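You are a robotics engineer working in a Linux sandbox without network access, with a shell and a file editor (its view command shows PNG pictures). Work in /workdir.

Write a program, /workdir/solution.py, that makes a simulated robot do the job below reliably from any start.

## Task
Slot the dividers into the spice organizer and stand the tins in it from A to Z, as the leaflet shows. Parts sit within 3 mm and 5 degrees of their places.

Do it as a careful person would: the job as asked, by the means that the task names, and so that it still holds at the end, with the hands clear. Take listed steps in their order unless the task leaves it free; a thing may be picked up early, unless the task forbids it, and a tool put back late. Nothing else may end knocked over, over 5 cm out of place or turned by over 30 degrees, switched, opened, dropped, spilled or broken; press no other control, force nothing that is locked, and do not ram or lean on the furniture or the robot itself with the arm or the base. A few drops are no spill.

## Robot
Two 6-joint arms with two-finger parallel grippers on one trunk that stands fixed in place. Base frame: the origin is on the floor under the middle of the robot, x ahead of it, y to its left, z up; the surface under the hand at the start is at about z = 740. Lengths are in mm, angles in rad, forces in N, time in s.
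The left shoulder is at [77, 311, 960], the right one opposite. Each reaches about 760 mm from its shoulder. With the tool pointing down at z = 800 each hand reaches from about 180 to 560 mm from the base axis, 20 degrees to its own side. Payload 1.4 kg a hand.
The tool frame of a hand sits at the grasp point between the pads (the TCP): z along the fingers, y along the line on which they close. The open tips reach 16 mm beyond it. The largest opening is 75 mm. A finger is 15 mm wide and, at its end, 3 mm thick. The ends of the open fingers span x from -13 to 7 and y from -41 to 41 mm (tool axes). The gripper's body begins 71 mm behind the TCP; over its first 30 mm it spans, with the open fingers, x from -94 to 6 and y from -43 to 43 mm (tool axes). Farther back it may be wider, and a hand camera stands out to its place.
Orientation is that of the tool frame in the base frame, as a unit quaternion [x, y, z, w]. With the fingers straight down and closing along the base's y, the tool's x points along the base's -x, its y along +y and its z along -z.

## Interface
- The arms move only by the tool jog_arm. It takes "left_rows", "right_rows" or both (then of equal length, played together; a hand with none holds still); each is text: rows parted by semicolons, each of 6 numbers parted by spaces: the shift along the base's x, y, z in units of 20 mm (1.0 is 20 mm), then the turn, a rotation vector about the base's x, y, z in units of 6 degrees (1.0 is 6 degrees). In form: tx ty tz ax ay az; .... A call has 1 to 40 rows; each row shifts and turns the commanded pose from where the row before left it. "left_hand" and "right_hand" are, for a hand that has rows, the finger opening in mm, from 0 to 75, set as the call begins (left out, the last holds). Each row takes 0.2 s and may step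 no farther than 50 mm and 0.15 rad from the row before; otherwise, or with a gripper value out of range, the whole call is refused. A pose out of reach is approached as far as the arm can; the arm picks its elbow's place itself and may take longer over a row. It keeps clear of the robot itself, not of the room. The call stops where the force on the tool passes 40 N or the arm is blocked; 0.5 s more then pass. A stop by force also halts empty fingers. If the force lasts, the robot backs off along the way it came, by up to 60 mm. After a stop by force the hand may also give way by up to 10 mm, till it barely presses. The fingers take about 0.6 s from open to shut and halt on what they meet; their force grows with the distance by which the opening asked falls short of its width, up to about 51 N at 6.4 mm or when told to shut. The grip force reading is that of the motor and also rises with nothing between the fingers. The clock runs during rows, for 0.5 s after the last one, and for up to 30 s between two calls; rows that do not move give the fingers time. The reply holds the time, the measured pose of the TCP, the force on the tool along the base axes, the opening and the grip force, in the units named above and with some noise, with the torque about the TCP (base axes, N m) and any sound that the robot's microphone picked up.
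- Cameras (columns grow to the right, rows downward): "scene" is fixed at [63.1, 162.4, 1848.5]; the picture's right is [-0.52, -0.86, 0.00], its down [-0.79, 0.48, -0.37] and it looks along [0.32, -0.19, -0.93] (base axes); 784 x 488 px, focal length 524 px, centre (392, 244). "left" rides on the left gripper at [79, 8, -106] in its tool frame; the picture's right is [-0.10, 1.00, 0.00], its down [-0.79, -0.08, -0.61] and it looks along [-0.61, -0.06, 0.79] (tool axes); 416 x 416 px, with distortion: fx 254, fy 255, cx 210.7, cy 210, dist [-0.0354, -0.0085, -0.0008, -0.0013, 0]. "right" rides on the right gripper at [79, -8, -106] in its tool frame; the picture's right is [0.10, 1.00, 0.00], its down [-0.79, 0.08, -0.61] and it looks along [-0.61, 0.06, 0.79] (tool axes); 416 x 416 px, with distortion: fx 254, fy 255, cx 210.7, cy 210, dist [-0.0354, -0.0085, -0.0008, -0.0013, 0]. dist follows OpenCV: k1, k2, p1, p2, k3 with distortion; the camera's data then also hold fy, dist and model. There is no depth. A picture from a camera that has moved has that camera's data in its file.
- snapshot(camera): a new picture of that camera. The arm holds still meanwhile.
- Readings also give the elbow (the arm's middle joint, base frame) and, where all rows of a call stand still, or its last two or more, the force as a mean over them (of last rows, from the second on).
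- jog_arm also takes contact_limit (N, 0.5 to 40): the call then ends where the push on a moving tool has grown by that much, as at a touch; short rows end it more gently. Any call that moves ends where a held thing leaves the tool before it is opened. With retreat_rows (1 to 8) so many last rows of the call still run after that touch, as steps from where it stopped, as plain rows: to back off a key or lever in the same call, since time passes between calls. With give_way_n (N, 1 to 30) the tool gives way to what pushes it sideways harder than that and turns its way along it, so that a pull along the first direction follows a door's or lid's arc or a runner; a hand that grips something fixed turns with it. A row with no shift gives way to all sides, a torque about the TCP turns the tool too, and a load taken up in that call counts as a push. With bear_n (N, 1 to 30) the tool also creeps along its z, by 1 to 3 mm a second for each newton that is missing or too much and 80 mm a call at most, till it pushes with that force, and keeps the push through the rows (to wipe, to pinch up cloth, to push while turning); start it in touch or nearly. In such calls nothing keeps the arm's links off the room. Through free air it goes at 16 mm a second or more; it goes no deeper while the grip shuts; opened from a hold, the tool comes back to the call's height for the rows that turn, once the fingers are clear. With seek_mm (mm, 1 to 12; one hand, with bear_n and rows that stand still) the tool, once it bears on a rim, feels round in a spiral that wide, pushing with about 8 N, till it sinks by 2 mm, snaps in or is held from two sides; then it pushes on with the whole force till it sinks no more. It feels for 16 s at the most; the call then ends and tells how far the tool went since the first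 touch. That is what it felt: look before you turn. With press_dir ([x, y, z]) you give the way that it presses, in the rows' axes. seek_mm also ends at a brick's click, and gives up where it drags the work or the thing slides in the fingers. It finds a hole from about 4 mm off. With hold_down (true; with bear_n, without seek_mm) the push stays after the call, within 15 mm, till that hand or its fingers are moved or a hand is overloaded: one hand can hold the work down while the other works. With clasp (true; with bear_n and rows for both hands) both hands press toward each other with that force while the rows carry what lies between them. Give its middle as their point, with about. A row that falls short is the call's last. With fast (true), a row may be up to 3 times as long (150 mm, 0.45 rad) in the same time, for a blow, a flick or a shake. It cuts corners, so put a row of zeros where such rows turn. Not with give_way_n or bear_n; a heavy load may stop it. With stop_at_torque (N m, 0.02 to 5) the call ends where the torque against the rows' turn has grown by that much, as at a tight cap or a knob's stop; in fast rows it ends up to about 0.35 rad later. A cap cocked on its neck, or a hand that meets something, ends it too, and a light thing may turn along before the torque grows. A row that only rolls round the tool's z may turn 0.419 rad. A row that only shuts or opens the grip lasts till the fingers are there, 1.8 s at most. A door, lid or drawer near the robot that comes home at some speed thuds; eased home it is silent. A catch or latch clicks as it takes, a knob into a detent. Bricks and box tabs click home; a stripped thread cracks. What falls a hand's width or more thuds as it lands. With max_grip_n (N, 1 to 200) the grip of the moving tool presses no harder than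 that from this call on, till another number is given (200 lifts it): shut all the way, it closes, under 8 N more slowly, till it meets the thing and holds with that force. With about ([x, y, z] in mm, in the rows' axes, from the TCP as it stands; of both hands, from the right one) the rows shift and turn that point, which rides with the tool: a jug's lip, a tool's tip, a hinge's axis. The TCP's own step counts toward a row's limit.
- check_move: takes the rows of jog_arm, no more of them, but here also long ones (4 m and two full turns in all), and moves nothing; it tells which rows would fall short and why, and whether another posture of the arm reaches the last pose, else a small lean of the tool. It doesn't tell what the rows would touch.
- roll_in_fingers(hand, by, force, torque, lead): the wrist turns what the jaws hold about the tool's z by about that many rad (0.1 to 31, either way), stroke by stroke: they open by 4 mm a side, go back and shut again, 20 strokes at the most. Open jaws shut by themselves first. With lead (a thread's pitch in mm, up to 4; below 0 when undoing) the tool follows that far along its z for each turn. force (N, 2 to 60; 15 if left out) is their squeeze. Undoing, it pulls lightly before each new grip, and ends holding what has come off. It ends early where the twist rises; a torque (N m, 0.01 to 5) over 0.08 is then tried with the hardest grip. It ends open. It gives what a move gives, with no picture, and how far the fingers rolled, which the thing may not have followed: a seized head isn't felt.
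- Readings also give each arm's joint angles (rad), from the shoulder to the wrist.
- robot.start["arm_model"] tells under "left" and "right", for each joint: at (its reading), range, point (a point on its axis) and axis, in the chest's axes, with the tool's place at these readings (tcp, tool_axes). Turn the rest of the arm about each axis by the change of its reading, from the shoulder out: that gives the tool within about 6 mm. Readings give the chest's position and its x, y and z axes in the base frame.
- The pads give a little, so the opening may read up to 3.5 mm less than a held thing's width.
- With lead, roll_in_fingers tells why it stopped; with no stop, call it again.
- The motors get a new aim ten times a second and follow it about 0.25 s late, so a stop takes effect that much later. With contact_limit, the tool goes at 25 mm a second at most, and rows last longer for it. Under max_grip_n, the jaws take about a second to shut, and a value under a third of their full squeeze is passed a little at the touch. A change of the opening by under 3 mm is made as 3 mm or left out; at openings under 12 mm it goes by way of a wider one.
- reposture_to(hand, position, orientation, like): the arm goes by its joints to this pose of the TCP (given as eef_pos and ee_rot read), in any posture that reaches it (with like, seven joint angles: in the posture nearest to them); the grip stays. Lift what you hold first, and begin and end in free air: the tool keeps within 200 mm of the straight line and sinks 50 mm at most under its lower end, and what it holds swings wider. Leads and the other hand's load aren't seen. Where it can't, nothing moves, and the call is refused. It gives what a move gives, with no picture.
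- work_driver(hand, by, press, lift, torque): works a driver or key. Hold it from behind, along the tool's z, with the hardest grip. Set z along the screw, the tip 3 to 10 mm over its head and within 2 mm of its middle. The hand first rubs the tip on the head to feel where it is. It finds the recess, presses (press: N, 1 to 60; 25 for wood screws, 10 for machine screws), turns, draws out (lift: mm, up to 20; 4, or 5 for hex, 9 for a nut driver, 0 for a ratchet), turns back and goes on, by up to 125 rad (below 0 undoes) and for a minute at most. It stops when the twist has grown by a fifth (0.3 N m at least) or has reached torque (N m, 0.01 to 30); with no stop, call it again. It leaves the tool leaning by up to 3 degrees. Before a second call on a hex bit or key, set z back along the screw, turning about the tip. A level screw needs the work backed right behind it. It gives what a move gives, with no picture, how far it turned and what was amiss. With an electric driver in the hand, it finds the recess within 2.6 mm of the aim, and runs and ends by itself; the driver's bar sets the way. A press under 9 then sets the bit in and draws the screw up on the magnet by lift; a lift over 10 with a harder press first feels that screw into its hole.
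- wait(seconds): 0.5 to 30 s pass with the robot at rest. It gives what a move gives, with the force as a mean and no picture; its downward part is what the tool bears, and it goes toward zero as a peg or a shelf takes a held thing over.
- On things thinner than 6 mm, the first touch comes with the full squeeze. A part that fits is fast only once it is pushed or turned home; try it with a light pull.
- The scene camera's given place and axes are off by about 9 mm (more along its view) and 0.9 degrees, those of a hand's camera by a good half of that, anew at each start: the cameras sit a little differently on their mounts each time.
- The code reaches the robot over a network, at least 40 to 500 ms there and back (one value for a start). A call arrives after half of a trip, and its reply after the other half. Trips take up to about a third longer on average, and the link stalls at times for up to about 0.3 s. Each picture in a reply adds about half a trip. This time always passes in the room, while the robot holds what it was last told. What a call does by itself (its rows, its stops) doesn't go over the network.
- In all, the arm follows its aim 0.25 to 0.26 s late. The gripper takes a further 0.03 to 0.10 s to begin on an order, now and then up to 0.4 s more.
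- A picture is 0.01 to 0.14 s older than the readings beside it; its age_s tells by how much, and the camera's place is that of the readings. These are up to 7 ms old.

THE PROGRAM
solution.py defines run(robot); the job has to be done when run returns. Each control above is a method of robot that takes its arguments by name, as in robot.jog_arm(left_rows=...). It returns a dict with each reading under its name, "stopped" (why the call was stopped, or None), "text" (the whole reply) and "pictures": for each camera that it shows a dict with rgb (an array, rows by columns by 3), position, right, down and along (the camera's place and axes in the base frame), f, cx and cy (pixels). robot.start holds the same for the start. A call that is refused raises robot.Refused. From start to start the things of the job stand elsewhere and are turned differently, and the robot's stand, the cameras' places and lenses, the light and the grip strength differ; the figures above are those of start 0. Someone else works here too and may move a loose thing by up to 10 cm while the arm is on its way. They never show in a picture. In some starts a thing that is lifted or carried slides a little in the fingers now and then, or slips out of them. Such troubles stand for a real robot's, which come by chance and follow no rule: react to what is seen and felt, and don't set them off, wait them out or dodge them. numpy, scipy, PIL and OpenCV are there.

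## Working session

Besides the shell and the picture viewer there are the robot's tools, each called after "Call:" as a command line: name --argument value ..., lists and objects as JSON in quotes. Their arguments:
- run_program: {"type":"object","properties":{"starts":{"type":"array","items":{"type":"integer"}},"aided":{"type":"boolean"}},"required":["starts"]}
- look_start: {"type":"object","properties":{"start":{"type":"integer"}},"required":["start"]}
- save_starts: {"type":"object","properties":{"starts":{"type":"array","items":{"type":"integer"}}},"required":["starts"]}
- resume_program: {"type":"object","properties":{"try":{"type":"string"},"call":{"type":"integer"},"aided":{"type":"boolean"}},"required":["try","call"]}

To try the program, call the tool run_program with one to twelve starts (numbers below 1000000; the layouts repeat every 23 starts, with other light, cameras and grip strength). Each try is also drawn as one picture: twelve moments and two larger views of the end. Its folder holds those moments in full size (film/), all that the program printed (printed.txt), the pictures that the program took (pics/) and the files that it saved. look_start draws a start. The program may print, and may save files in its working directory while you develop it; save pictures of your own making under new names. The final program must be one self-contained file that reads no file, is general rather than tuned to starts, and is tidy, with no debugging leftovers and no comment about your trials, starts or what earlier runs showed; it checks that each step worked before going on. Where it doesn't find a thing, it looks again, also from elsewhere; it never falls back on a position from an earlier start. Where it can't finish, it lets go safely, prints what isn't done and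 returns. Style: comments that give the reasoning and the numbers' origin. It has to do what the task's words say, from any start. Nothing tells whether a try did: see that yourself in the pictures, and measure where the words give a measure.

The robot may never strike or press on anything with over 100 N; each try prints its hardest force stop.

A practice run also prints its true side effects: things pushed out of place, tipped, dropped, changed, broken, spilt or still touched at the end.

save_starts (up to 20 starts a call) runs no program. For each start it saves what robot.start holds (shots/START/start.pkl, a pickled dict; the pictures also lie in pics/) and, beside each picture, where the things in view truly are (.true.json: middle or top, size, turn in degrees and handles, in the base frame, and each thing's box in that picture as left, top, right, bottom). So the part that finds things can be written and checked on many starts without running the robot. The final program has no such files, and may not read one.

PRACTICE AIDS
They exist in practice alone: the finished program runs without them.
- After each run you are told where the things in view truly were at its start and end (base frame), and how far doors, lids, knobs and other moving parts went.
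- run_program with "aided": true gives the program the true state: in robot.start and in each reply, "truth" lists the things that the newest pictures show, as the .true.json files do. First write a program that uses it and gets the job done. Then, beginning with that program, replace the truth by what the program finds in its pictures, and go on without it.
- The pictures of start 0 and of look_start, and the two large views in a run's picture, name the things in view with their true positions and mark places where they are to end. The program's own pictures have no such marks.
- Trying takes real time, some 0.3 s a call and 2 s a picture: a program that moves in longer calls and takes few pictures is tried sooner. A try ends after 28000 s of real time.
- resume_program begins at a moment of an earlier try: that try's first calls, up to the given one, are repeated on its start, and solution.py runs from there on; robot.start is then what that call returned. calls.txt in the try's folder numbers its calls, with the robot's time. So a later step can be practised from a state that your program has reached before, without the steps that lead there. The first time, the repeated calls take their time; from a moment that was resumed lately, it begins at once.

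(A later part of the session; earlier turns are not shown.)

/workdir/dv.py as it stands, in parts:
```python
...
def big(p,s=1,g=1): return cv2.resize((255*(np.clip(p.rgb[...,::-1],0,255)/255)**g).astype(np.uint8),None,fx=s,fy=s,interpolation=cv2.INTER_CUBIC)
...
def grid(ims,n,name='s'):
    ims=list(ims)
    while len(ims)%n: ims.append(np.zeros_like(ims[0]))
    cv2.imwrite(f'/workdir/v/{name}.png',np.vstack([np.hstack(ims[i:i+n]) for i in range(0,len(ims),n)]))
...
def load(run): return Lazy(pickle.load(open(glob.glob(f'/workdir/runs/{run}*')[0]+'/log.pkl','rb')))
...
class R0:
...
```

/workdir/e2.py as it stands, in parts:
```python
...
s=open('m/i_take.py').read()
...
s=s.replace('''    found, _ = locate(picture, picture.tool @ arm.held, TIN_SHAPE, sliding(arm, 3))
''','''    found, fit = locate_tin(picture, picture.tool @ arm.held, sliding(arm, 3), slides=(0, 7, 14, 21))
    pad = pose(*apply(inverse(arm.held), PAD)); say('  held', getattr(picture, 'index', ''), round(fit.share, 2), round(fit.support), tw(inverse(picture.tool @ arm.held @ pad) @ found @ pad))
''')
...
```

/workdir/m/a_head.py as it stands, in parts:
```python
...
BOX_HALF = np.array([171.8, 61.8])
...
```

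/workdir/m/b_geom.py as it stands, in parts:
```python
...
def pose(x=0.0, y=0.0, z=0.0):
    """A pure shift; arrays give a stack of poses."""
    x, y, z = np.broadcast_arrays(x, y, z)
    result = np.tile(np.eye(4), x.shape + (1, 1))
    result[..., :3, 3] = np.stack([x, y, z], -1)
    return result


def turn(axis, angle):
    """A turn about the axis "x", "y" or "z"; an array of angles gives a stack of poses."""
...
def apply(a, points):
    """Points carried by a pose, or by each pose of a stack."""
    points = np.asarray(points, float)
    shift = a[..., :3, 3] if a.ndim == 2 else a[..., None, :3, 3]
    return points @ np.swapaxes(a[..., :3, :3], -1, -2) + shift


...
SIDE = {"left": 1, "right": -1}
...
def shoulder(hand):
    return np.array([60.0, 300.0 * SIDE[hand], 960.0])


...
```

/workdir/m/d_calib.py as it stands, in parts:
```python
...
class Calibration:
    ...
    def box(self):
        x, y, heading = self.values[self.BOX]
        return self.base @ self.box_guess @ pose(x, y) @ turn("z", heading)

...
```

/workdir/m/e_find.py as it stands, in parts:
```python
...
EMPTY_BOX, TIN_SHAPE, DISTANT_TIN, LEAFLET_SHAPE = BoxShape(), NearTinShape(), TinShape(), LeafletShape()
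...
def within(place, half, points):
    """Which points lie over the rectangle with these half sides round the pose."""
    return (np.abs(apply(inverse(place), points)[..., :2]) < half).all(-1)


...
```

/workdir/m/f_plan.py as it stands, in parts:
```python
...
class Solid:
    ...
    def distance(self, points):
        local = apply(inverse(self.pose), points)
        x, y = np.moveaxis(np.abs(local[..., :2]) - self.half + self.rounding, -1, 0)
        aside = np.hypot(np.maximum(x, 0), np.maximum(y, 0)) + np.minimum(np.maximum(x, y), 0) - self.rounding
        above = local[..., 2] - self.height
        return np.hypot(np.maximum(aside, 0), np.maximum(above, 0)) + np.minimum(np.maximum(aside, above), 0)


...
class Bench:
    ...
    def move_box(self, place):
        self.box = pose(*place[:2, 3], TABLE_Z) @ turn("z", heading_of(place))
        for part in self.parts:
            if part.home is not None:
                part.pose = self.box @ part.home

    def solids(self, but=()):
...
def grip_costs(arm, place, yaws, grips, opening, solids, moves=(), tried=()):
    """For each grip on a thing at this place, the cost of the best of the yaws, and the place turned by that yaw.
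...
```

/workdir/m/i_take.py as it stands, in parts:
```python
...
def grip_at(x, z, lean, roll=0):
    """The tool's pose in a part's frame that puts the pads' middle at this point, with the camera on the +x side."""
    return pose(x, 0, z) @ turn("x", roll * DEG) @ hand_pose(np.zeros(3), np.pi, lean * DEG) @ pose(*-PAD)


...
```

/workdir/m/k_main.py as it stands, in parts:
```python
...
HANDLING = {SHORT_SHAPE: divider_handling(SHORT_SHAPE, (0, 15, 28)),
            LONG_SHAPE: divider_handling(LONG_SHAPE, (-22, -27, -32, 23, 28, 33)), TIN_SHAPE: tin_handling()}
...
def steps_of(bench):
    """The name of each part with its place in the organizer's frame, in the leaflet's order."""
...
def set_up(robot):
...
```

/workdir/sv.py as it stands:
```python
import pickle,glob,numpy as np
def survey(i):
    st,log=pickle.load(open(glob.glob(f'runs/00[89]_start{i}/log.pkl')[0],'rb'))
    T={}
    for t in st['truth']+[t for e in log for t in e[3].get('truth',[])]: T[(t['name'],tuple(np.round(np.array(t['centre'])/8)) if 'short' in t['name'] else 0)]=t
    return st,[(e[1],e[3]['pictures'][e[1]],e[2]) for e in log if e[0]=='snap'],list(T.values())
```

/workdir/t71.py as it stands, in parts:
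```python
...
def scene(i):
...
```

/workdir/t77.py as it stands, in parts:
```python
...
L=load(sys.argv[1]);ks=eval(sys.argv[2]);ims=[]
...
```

View /workdir/runs/049_start22/film.png

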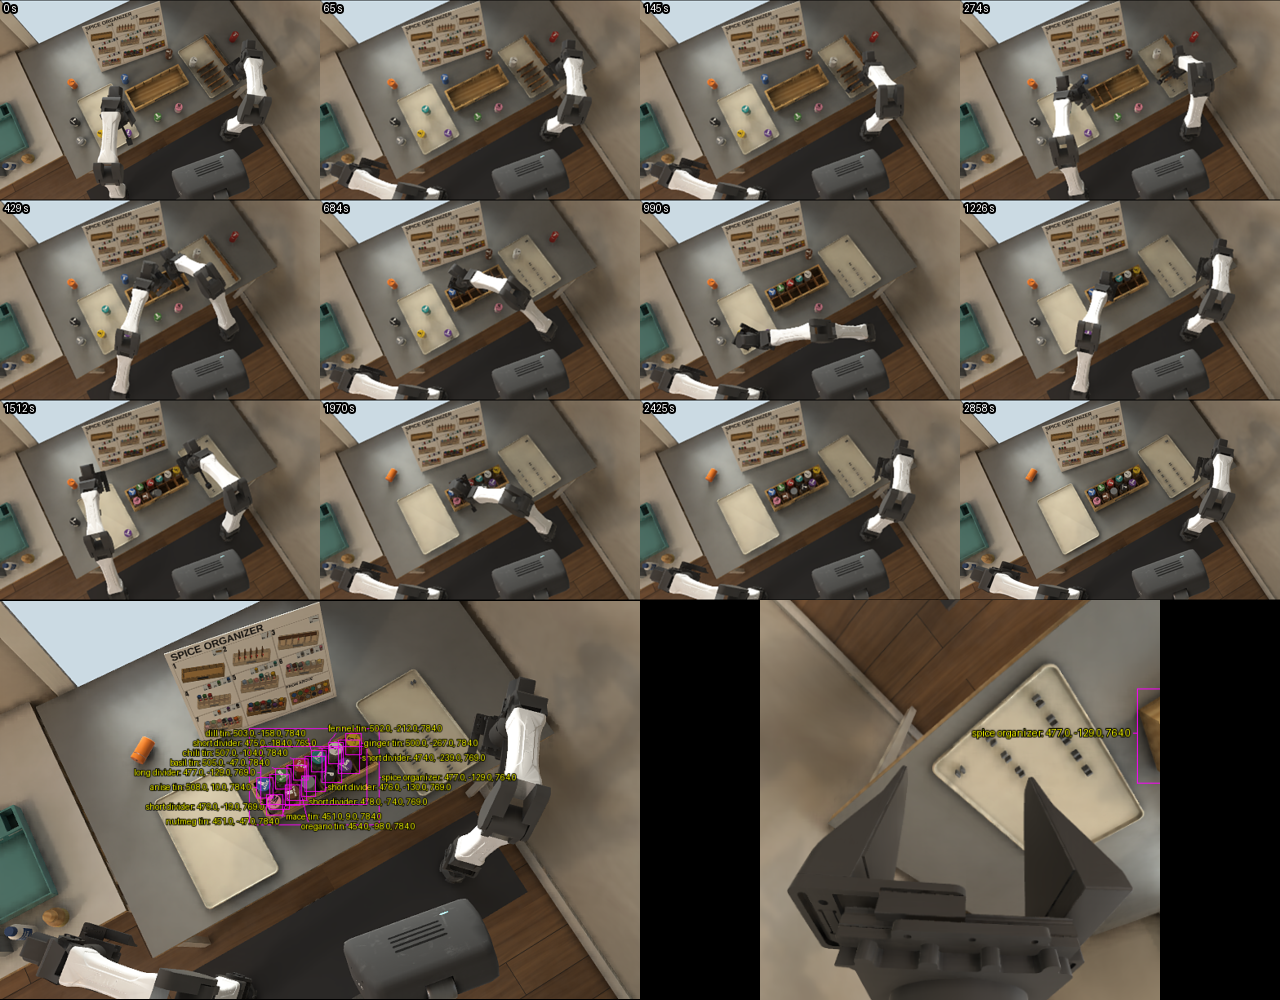

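```bash
cd /workdir; for r in 17 22; do echo == $r; grep -nE 'DROPPED|FALLEN|CROSSWISE|MEET|TROUBLE|signs|!!|width' runs/049_start$r/log.txt | cut -c1-130 | uniq -f1 | head -44; done
```

```text
== 17
345:DROPPED basil tin [521.26 167.69 859.05] 4 pic 108
346:TROUBLE the basil tin was let fall
349:  FALLEN [562.96 175.18 763.74] 0.41 [564.87 175.71 761.79] 0.52 tilt 90 111
350:  signs [0.03 0.63]
383:TROUBLE the organizer is not where it was
413:DROPPED dill tin [ 533.94 -172.79  842.9 ] 7 pic 139
414:TROUBLE the dill tin was let fall
458:DROPPED ginger tin [527.66  69.97 842.97] 9 pic 155
459:TROUBLE the ginger tin was let fall
461:  FALLEN [472.02  61.24 759.98] 0.67 [472.    60.68 760.73] 0.57 tilt 90 158
462:  signs [0.93 0.03]
503:DROPPED nutmeg tin [ 563.18 -114.39  845.95] 8 pic 175
504:TROUBLE the nutmeg tin was let fall
506:  FALLEN [ 612.82 -103.84  760.55] 0.41 [ 612.61 -104.57  760.47] 0.33 tilt 89 178
507:  signs [0.45 0.02]
552:DROPPED pepper tin [ 519.27 -132.    841.55] 6 pic 197
553:TROUBLE the pepper tin was let fall
554:  FALLEN [643.97 438.56 779.97] 0.32 [607.07 312.25 778.2 ] 0.12 tilt 48 201
555:  FALLEN [578.53  36.43 818.87] 0.23 [774.35   0.72 819.47] 0.13 tilt 79 205
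556:  FALLEN [560.97 104.03 832.52] 0.27 [793.32  -4.99 812.62] 0.19 tilt 88 217
557:  FALLEN [498.02  61.77 757.44] 0.22 [537.91  56.3  751.46] 0.11 tilt 84 220
558:  FALLEN [542.6  336.05 856.04] 0.22 [757.91 111.28 780.47] 0.15 tilt 55 235
559:TROUBLE the pepper tin is nowhere to be seen
560:TROUBLE GIVEN UP pepper tin
567:DROPPED sumac tin [ 411.65 -189.73  842.62] 7 pic 241
568:TROUBLE the sumac tin was let fall
569:  FALLEN [ 366.67 -152.86  762.03] 0.4 [ 366.77 -153.02  763.22] 0.41 tilt 89 244
570:  signs [0.02 0.64]
596:TROUBLE the turmeric tin is not where it was
597:  FALLEN [641.37  48.24 759.74] 0.4 [644.36  48.04 756.75] 0.54 tilt 88 259
598:  signs [0.69 0.02]
599:TROUBLE neither hand gets at the turmeric tin
610:TROUBLE GIVEN UP turmeric tin
663:  FALLEN [ 548.42 -236.67  802.85] 0.24 [ 488.16 -151.24  806.95] 0.16 tilt 82 274
664:  FALLEN [467.47 -83.68 832.64] 0.21 [541.16  55.89 748.02] 0.13 tilt 85 278
665:  FALLEN [ 457.62 -152.52  832.98] 0.27 [ 517.7  -225.03  825.18] 0.13 tilt 57 283
666:  FALLEN [ 507.75 -202.08  817.44] 0.22 [ 488.44 -149.33  809.29] 0.14 tilt 79 289
667:  FALLEN [497.09  73.12 774.64] 0.23 [ 487.4  -100.85  833.39] 0.21 tilt 56 295
668:  FALLEN [ 605.35 -284.43  801.9 ] 0.26 [ 520.96 -254.91  837.21] 0.1 tilt 48 300
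669:  FALLEN [521.47 321.28 835.76] 0.2 [771.47  41.79 824.69] 0.14 tilt 76 312
670:TROUBLE the pepper tin is nowhere to be seen
671:TROUBLE GIVEN UP pepper tin
683:TROUBLE neither hand gets at the turmeric tin
695:TROUBLE GIVEN UP turmeric tin
== 22
325:DROPPED anise tin [568.29   7.96 845.28] 4 pic 101
326:TROUBLE the anise tin was let fall
328:  FALLEN [569.46  58.18 764.73] 0.45 [568.88  57.89 764.57] 0.44 tilt 79 104
329:  signs [0.11 0.95]
368:DROPPED chili tin [ 503.41 -111.8   840.56] 7 pic 120
369:TROUBLE the chili tin was let fall
423:DROPPED fennel tin [ 524.31 -307.4   840.11] 9 pic 141
424:TROUBLE the fennel tin was let fall
425:  FALLEN [ 478.07 -341.08  768.65] 0.43 [ 477.36 -341.57  769.54] 0.42 tilt 72 144
426:  signs [-0.02  0.65]
461:DROPPED mace tin [425.34 -58.   855.02] 8 pic 158
462:TROUBLE the mace tin was let fall
464:  FALLEN [460.03 -46.4  808.7 ] 0.44 [458.55 -46.5  808.53] 0.5 tilt 37 161
465:  signs [-0.01  0.51]
510:!! at call 587 z [400.   366.03 877.85] the oregano tin slipped out of the fingers | stopped in row 7 (left hand): the held th
511:TROUBLE the oregano tin slipped out of the fingers
518:DROPPED oregano tin [477.48 -47.6  843.94] 6 pic 184
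519:TROUBLE the oregano tin was let fall
521:  FALLEN [ 448.05 -117.63  784.78] 0.22 [ 439.03 -133.06  841.15] 0.16 tilt 40 188
522:  FALLEN [606.64 350.91 810.51] 0.36 [540.04 401.21 831.23] 0.11 tilt 78 192
523:  FALLEN [ 480.76 -212.95  820.96] 0.23 [ 498.83 -213.21  812.03] 0.12 tilt 54 195
524:  FALLEN [518.52 107.32 841.22] 0.25 [728.15  11.65 821.34] 0.13 tilt 74 199
525:  FALLEN [416.5  -81.42 832.9 ] 0.21 [ 432.96 -108.86  800.41] 0.14 tilt 10 203
526:  FALLEN [532.82 -10.87 840.69] 0.26 [514.68 312.13 788.78] 0.19 tilt 18 207
528:  FALLEN [279.19  28.94 817.48] 0.23 [ 465.46 -185.42  821.78] 0.15 tilt 77 211
532:  FALLEN [494.48 350.38 792.35] 0.21 [511.   350.5  779.55] 0.16 tilt 6 221
533:  FALLEN [ 513.22 -388.28  830.88] 0.33 [ 492.48 -334.88  750.88] 0.14 tilt 88 228
536:  FALLEN [280.3  309.66 813.96] 0.27 [499.75 349.43 784.71] 0.21 tilt 37 235
537:TROUBLE the oregano tin is nowhere to be seen
538:TROUBLE GIVEN UP oregano tin
591:TROUBLE the turmeric tin is not where it was
597:DROPPED turmeric tin [701.29 134.85 841.95] 7 pic 262
598:TROUBLE the turmeric tin was let fall
599:  FALLEN [783.27 261.97 752.76] 0.52 [782.84 262.23 752.04] 0.48 tilt 87 265
600:  signs [0.02 0.51]
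601:TROUBLE neither hand gets at the turmeric tin
611:TROUBLE GIVEN UP turmeric tin
663:TROUBLE the organizer is not where it was
674:  FALLEN [ 458.02 -215.11  844.67] 0.31 [ 450.25 -134.91  815.06] 0.2 tilt 88 284
675:  FALLEN [ 523.83 -192.65  828.21] 0.2 [ 451.94 -127.5   813.1 ] 0.18 tilt 89 288
676:  FALLEN [ 450.9  -158.35  823.36] 0.28 [ 453.05 -118.01  804.86] 0.19 tilt 82 292
677:  FALLEN [635.07 252.42 831.28] 0.21 [733.54  34.73 818.  ] 0.13 tilt 74 298
678:  FALLEN [392.22 473.85 784.13] 0.23 [524.93 308.29 777.51] 0.13 tilt 86 307
679:  FALLEN [ 406.02 -349.62  807.58] 0.23 [ 480.09 -233.95  823.41] 0.16 tilt 63 313
```

View /workdir/runs/049_start17/film.png

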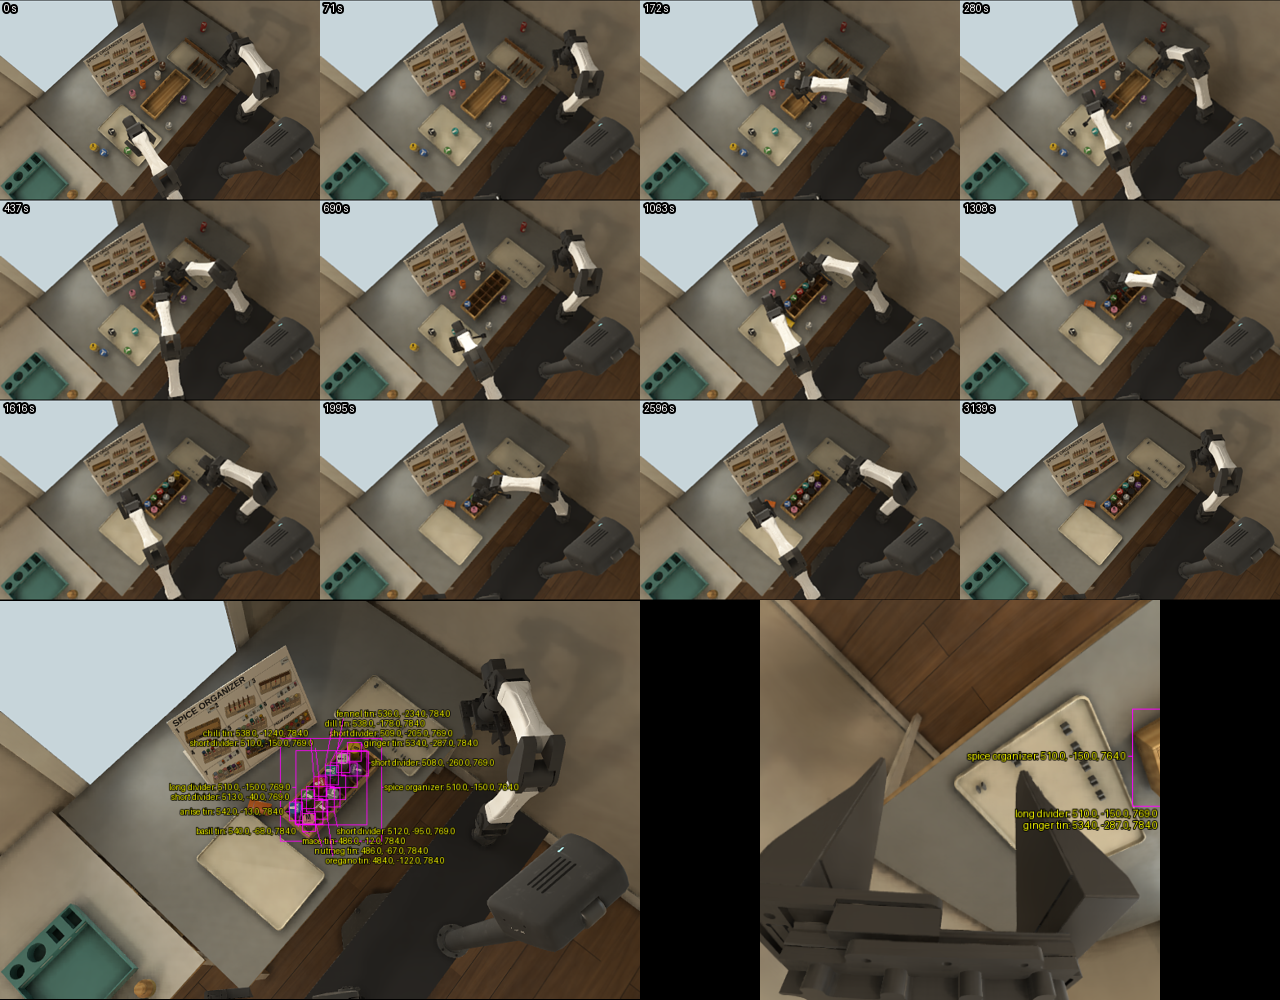

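```bash
cd /workdir; cat t77.py; python3 - <<'E'
from dv import *
P=load('049_start17')
for k in (175,176,177,178,179,180,181,182,183,197,198,199,200):
    print(k,P.L[k]['tag'][:22],[(t['name'][:4],t['centre'],t.get('tilt')) for t in P.L[k]['truth'] if t['name'][:3] in('pep','tur')])
grid([big(P[k],.9,.8) for k in (175,178,181,182,183,197,198,199)],4)
E
ls runs/049_start17/film | head -20
```

```text
from dv import *
L=load(sys.argv[1]);ks=eval(sys.argv[2]);ims=[]
for k in ks:
    p=L[k];im=big(p,1);txt(im,f'{k} {p.tag}');ims.append(im)
    print(k,[(t['name'],t['centre'],t.get('foot_top_z')) for t in p.truth if sys.argv[3] in t['name']])
grid(ims,4)
175 view<look_around []
176 view<look_around []
177 view<look_around []
178 view<look_around []
179 view<look_around []
180 view<look_around []
181 take<advance []
182 approach<grasp []
183 gauge_tin<set_down []
197 view<look_around []
198 view<look_around []
199 view<look_around []
200 view<look_around []
00_0s.png
01_71s.png
02_172s.png
03_280s.png
04_437s.png
05_690s.png
06_1063s.png
07_1308s.png
08_1616s.png
09_1995s.png
10_2596s.png
11_3139s.png
```

View /workdir/v/s.png

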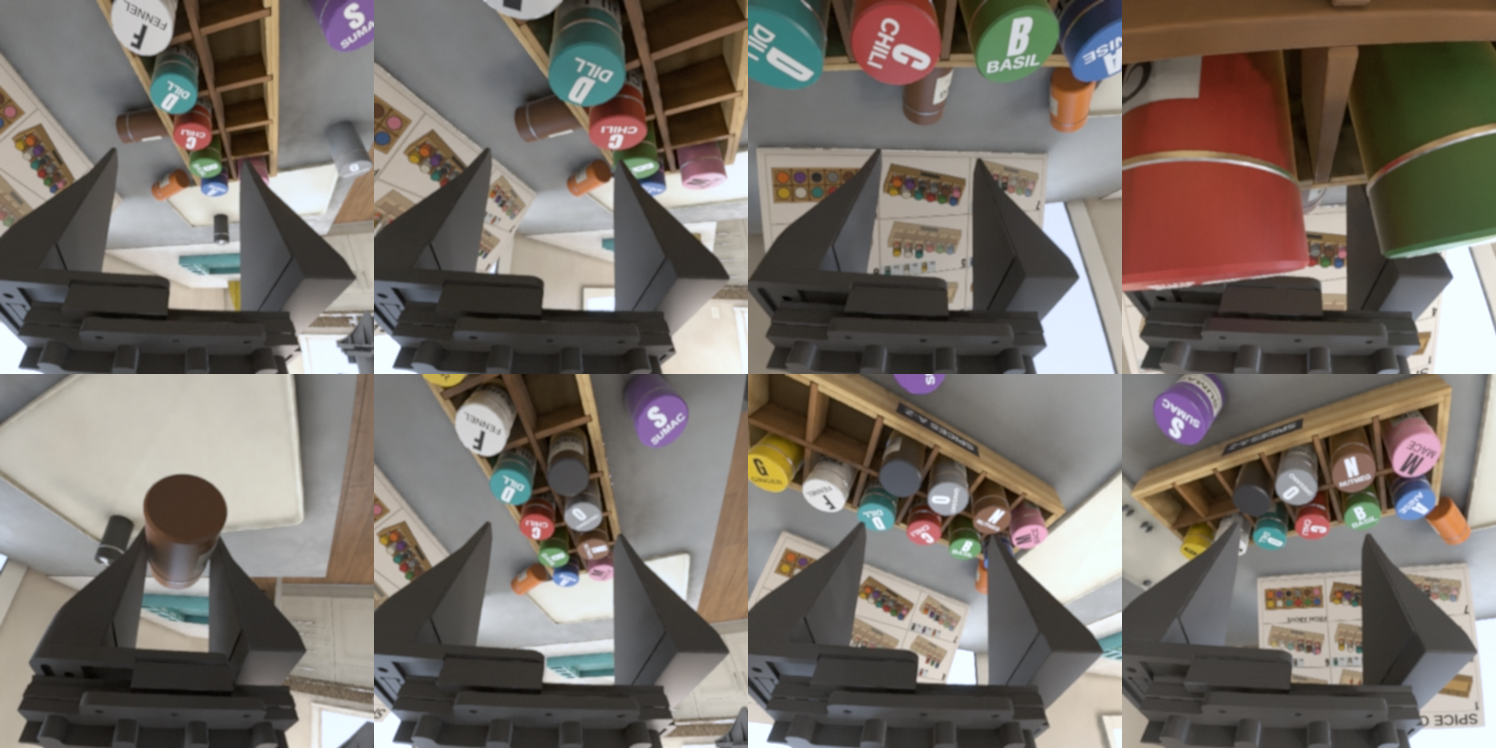

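```bash
cd /workdir; grep -n -B3 -A3 -E 'TROUBLE the (fennel|nutmeg|oregano) tin is not where' runs/049_start21/log.txt | cut -c1-140; grep -n -B4 -A2 'organizer is not' runs/049_start17/log.txt runs/049_start22/log.txt | cut -c1-150; grep -n -A22 '^def refined' m/*.py | cut -d- -f3-; grep -n -A22 '^def locate_tin' m/*.py | cut -d- -f3-
```

```text
1020-CHECKPOINT 693 fennel tin pic 211 t 1598
1021-PLAN fennel tin right lean 50 x 0.0 roll 0 cost 4.8 True [ 686.64 -145.21]
1022-  SEEN fennel tin [ 697.96 -167.34  738.99] vote 0.75 other 0.06 25
1023:TROUBLE the fennel tin is not where it was
1024-PLAN fennel tin right lean 60 x 0.0 roll 0 cost 5.6 True [ 697.96 -167.34]
1025-  SEEN fennel tin [ 698.21 -167.37  739.26] vote 0.81 other 0.06 0
1026-   sight 213 0.5 41 [-0.44  1.56 -1.09 -0.05 -0.1   0.  ]
--
1077-CHECKPOINT 775 nutmeg tin pic 229 t 1753
1078-PLAN nutmeg tin left lean 20 x 0.0 roll 0 cost 2.1 True [363.77 -88.94]
1079-  SEEN nutmeg tin [ 362.78 -105.58  742.77] vote 0.92 other 0.0 17
1080:TROUBLE the nutmeg tin is not where it was
1081-PLAN nutmeg tin right lean 30 x 0.0 roll 0 cost 2.2 True [ 362.78 -105.58]
1082-  SEEN nutmeg tin [ 363.63 -101.59  741.16] vote 0.33 other 0.0 4
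1083-   sight 230 0.59 71 [ 0.24 -0.09 -0.03 -0.12 -0.3   0.  ]
--
1100-CHECKPOINT 809 oregano tin pic 236 t 1832
1101-PLAN oregano tin left lean 20 x 0.0 roll 0 cost 2.5 True [336.78 442.34]
1102-  SEEN oregano tin [330.03 423.75 741.37] vote 0.19 other 0.03 20
1103:TROUBLE the oregano tin is not where it was
1104-PLAN oregano tin left lean 20 x 0.0 roll 0 cost 2.7 True [330.03 423.75]
1105-  SEEN oregano tin [331.37 421.83 740.26] vote 0.49 other 0.02 2
1106-   sight 237 0.37 44 [-2.21  0.36 -1.87  0.01 -0.06  0.  ]
runs/049_start17/log.txt-379-   sight 125 0.44 43 [ 1.83 -2.37 -0.11  0.4   0.08 -0.  ]
runs/049_start17/log.txt-380-  at grasp [ 0.1  -2.31  1.87  0.36 -0.05  0.12]
runs/049_start17/log.txt-381-  held 126 0.45 34 [-0.31  0.21 -1.55  0.29 -0.45  0.  ]
runs/049_start17/log.txt-382-   fit BoxShape 126 0.38 8 [ 0.58  0.49  0.36  0.03  0.05 -0.08]
runs/049_start17/log.txt:383:TROUBLE the organizer is not where it was
runs/049_start17/log.txt-384-   fit BoxShape 127 0.43 245 [ 1.66  4.63  0.24 -0.21  0.14 -3.43]
runs/049_start17/log.txt-385-PLAN chili tin right lean 65 x 0.0 roll 0 cost 9.8 True [ 639.37 -708.41]
runs/049_start17/log.txt-386-  held 128 0.4 32 [-1.16 -0.34 -1.05 -0.16  2.52 -0.  ]
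runs/049_start17/log.txt-387-   fit BoxShape 128 0.16 0 [ 0.    0.05  0.05  0.    0.   -0.  ]
runs/049_start17/log.txt:388:TROUBLE the organizer is not where it was
runs/049_start17/log.txt-389-   fit BoxShape 129 0.43 248 [ 2.17  5.19  0.11 -0.23  0.19 -3.49]
runs/049_start17/log.txt-390-PLAN chili tin right lean 65 x 0.0 roll 0 cost 12.4 (array([405., 125.]), np.False_) [ 639.37 -708.41]
--
runs/049_start22/log.txt-659-RESULT basil tin 0 [-4.75  5.02]
runs/049_start22/log.txt-660-   inbox 273 0.46 16
runs/049_start22/log.txt-661-  shift -0.6 [-0.55  0.08  1.06]
runs/049_start22/log.txt-662-   fit BoxShape 274 0.27 29 [ 0.98 -0.15  1.44 -0.23 -0.12 -0.07]
runs/049_start22/log.txt:663:TROUBLE the organizer is not where it was
runs/049_start22/log.txt-664-   fit BoxShape 275 0.39 255 [-0.66 11.72  0.45 -0.18  0.17  0.73]
runs/049_start22/log.txt-665-PLAN basil tin right lean 45 x 0.0 roll 0 cost 8.8 True [511.18 -43.24]
runs/049_start22/log.txt-666-   fit BoxShape 276 0.23 28 [-1.41 -2.15  1.03 -0.36 -0.15  0.31]
runs/049_start22/log.txt:667:TROUBLE the organizer is not where it was
runs/049_start22/log.txt-668-   fit BoxShape 277 0.41 267 [-0.38 11.43  0.64 -0.2   0.    0.66]
runs/049_start22/log.txt-669-PLAN basil tin right lean 45 x 0.0 roll 0 cost 8.8 True [511.   -43.56]
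m/e_find.py:39:def refined(pictures, guess, shape, spread):
    """The upright pose near the guess on which the three pictures that show it best agree, and how well it fits."""
    def shown(picture):
        eye = apply(inverse(guess), picture.camera[:3, 3])
        return picture.shows(picture.pixels_of(apply(guess, shape.edges(eye)[:, 0]))).sum() / np.linalg.norm(eye)

    found = [locate(picture, guess, shape, spread) for picture in sorted(pictures, key=shown)[-3:]]
    twist = np.median([to_twist(inverse(guess) @ place) for place, _ in found], 0)
    return levelled(guess @ from_twist(twist)), np.median([fit.share for _, fit in found])


def apart(a, b):
    """The distance between two poses, seen from above."""
    return np.linalg.norm(a[..., :2, 3] - b[..., :2, 3], axis=-1)


def within(place, half, points):
    """Which points lie over the rectangle with these half sides round the pose."""
    return (np.abs(apply(inverse(place), points)[..., :2]) < half).all(-1)


def colours_at(picture, points):
    pixels = picture.pixels_of(np.reshape(points, (1, -1, 3)))
m/e_find.py:32:def locate_tin(picture, guess, spread, shape=TIN_SHAPE, slides=(0,)):
    """The same for a near tin. Its rings are easily taken for each other, so the search starts several times."""
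    toward = np.arctan2(*apply(inverse(guess), picture.camera[:3, 3])[1::-1])
    guesses = [guess @ pose(*ring(nearer, -slide, toward)) for nearer, slide in product((0, -4, 4), slides)]
    return best_of(picture, guesses, shape, spread)


def refined(pictures, guess, shape, spread):
    """The upright pose near the guess on which the three pictures that show it best agree, and how well it fits."""
    def shown(picture):
        eye = apply(inverse(guess), picture.camera[:3, 3])
        return picture.shows(picture.pixels_of(apply(guess, shape.edges(eye)[:, 0]))).sum() / np.linalg.norm(eye)

    found = [locate(picture, guess, shape, spread) for picture in sorted(pictures, key=shown)[-3:]]
    twist = np.median([to_twist(inverse(guess) @ place) for place, _ in found], 0)
    return levelled(guess @ from_twist(twist)), np.median([fit.share for _, fit in found])


def apart(a, b):
    """The distance between two poses, seen from above."""
    return np.linalg.norm(a[..., :2, 3] - b[..., :2, 3], axis=-1)
```

```bash
cd /workdir; sed -n '640,673p' runs/049_start22/log.txt | cut -c1-140; grep -nE 'SEEN (fennel|nutmeg|oregano)|^CAL|LINEUP' runs/049_start21/log.txt | cut -c1-140; python3 t77.py 049_start22 '(272,273,274,276)' zzz >/dev/null
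```

```text
   inbox 271 0.45 43
   inbox 271 0.49 47
   inbox 271 0.35 31
   inbox 271 0.4 39
   inbox 271 0.4 42
INSPECT anise tin [ 0.19 -0.25] was [-0.35  0.51] 3 [[-0.3, 0.3], [0.8, -0.6], [1.2, -0.8]]
INSPECT basil tin [-4.75  5.02] was [ 0.19 -0.3 ] 3 [[-0.1, 0.6], [0.5, -0.4], [0.3, -0.7]]
INSPECT chili tin [0.79 1.26] was [0.08 0.45] 3 [[-0.7, -0.7], [-0.6, 0.3], [1.0, -0.6]]
INSPECT dill tin [ 0.33 -0.46] was [ 0.92 -0.52] 4 [[-0.4, -0.2], [-0.2, 0.8], [0.1, -0.7], [0.7, -0.6]]
INSPECT fennel tin [-0.29 -0.72] was [-0.04 -0.28] 2 [[-0.2, 0.7], [0.5, -1.1]]
INSPECT ginger tin [-0.37 -1.69] was [-0.2  -1.23] 2 [[-0.1, 0.5], [0.1, -0.6]]
INSPECT mace tin [ 0.2  -1.09] was [ 0.27 -0.79] 2 [[-0.2, 0.0], [0.8, -0.4]]
INSPECT nutmeg tin [0.93 0.13] was [-0.01 -0.28] 3 [[-1.1, -0.8], [0.2, 0.3], [1.3, -0.6]]
INSPECT pepper tin [-1.69  1.22] was [-0.56  0.1 ] 3 [[-2.2, -0.8], [-0.0, 0.1], [0.6, -0.4]]
INSPECT sumac tin [0.03 0.9 ] was [0.58 0.03] 3 [[0.8, 0.2], [-0.1, 0.3], [0.1, -0.3]]
CHECKPOINT 870 basil tin pic 272 t 1960
PLAN basil tin right lean 45 x 0.0 roll 0 cost 8.8 True [510.41 -42.88]
   fit BoxShape 272 0.26 33 [-0.75 -0.91  1.54 -0.32 -0.25  0.27]
   inbox 272 0.59 25
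RESULT basil tin 0 [-4.75  5.02]
   inbox 273 0.46 16
  shift -0.6 [-0.55  0.08  1.06]
   fit BoxShape 274 0.27 29 [ 0.98 -0.15  1.44 -0.23 -0.12 -0.07]
TROUBLE the organizer is not where it was
   fit BoxShape 275 0.39 255 [-0.66 11.72  0.45 -0.18  0.17  0.73]
PLAN basil tin right lean 45 x 0.0 roll 0 cost 8.8 True [511.18 -43.24]
   fit BoxShape 276 0.23 28 [-1.41 -2.15  1.03 -0.36 -0.15  0.31]
TROUBLE the organizer is not where it was
   fit BoxShape 277 0.41 267 [-0.38 11.43  0.64 -0.2   0.    0.66]
PLAN basil tin right lean 45 x 0.0 roll 0 cost 8.8 True [511.   -43.56]
   fit BoxShape 278 0.28 30 [-1.87 -2.1   1.06 -0.32 -0.17  0.32]
   inbox 278 0.55 24
RESULT basil tin 0 [-0.23 -0.34]
CHECKPOINT 896 oregano tin pic 279 t 2012
6:CAL left [0.45 0.59 0.55 0.57 0.43 0.45 0.51 0.53] [-0.02 -0.84  0.55  0.61  0.97 -0.67] 0.4
8:CAL right [0.54 0.48 0.62 0.63 0.58 0.48 0.55 0.62] [ 0.15 -0.45  0.1  -0.96 -1.79 -2.51] 2.6
9:LINEUP [ 8.97 -4.94  0.  ] -0.08281175450063738
18:  SEEN nutmeg tin [ 363.89 -102.34  741.34] vote 0.68 other 0.12 
21:  SEEN oregano tin [330.36 424.09 742.11] vote 0.56 other 0.08 
22:  SEEN fennel tin [ 693.28 -164.7   741.8 ] vote 0.46 other 0.04 
373:  SEEN fennel tin [ 687.39 -158.46  741.19] vote 0.11 other 0.02 11
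634:  SEEN fennel tin [ 692.07 -177.81  742.45] vote 0.52 other 0.05 20
935:  SEEN fennel tin [ 686.77 -149.95  741.32] vote 0.39 other 0.04 25
1005:  SEEN nutmeg tin [363.77 -88.94 742.36] vote 0.27 other 0.0 14
1022:  SEEN fennel tin [ 697.96 -167.34  738.99] vote 0.75 other 0.06 25
1025:  SEEN fennel tin [ 698.21 -167.37  739.26] vote 0.81 other 0.06 0
1046:  SEEN oregano tin [336.78 442.34 741.05] vote 0.11 other 0.01 10
1079:  SEEN nutmeg tin [ 362.78 -105.58  742.77] vote 0.92 other 0.0 17
1082:  SEEN nutmeg tin [ 363.63 -101.59  741.16] vote 0.33 other 0.0 4
1102:  SEEN oregano tin [330.03 423.75 741.37] vote 0.19 other 0.03 20
1105:  SEEN oregano tin [331.37 421.83 740.26] vote 0.49 other 0.02 2
```

View /workdir/v/s.png

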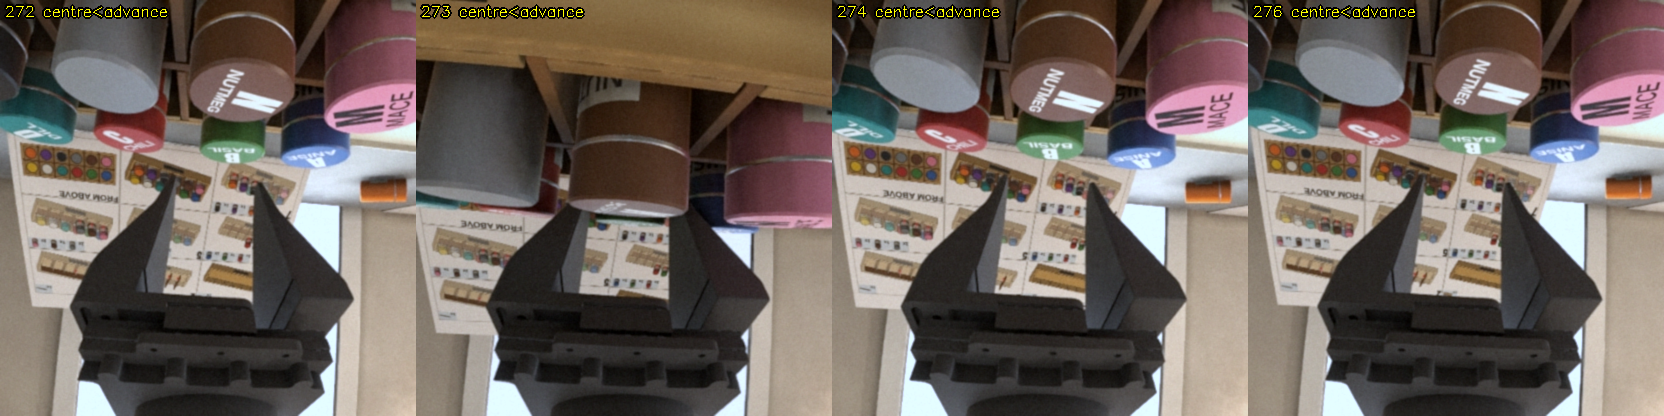

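```bash
cd /workdir; cat > t91.py <<'E'
from t71 import *
how=HANDLING[TIN_SHAPE]
def G(l): return np.array([grip_at(*g) for g in l])
def both(ph,rolls): return [(-3,35,-90+p,r) for p in ph for r in rolls]+[(4,35,90+p,r) for p in ph for r in rolls]
cross=np.array([grip_at(0,35,0,90)@pose(z=-5)])
SETS={'now':(how.grips,56),'cross':(cross,75),
 'A':(G(both((0,20,35,48),(0,20,-20))),56),'B':(G(both((0,20,35,48),(0,20,-20,38,-38))),72),
 'C':(G([(-8,35,-90+p,r) for p in (48,56) for r in (0,20,-20)]+[(8,35,90+p,r) for p in (48,56) for r in (0,20,-20)]),56),
 'X':(np.array([grip_at(0,35,0,90)@pose(z=-d) for d in (5,12)]),75)}
def one(i):
    rng=np.random.default_rng(i);arms,b=set_up(R0);box,b.leaflet,b.bare,poses=scene(23+i);b.move_box(box);out=[]
    for _ in range(14):
        k=rng.integers(6,18);steps=steps_of(b)
        if poses[k] is None: continue
        for j,(p,q) in enumerate(zip(b.parts,poses)): p.pose=b.box@steps[j][1] if j<k else q
        part=b.parts[k];f=rng.uniform(0,1)**2
        while 1:
            xy=poses[k][:2,3]*(1-f)+f*(b.box@steps[k][1])[:2,3]+rng.normal(size=2)*55
            T=pose(*xy,740)@turn('z',rng.uniform(0,7))@how.flat
            if min(s.distance(apply(T,[(0,0,z) for z in (15,35,55)])).min() for s in b.solids(but=[part]))>20 and not within(b.box,BOX_HALF,T[:3,3]): break
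        r=[any(np.isfinite(grip_costs(a,T,how.yaws,g,o,b.solids(but=[part]))[0]).any() for a in arms) for g,o in SETS.values()]
        out.append(r+[min(np.linalg.norm(xy-shoulder(h)[:2]) for h in SIDE),xy[0]])
    return out
R=np.array(sum(Pool(2).map(one,range(23)),[]));n=list(SETS);F=R[:,:len(n)]>0;print(len(R))
for c in (['now','cross'],['now','cross','A'],['now','cross','A','C'],['now','cross','A','B'],['now','X','A','C'],n): print(c,F[:,[n.index(x) for x in c]].any(1).mean().round(3))
print(R[~F.any(1)][:,-2:].round().T)
E
time timeout 550 python3 t91.py
```

```text
322
['now', 'cross'] 0.929
['now', 'cross', 'A'] 0.96
['now', 'cross', 'A', 'C'] 0.969
['now', 'cross', 'A', 'B'] 0.975
['now', 'X', 'A', 'C'] 0.969
['now', 'cross', 'A', 'B', 'C', 'X'] 0.981
[[778. 414. 600. 713. 585. 627.]
 [829. 441. 619. 633. 589. 677.]]
real	0m34.942s
user	0m59.162s
sys	0m8.398s
```

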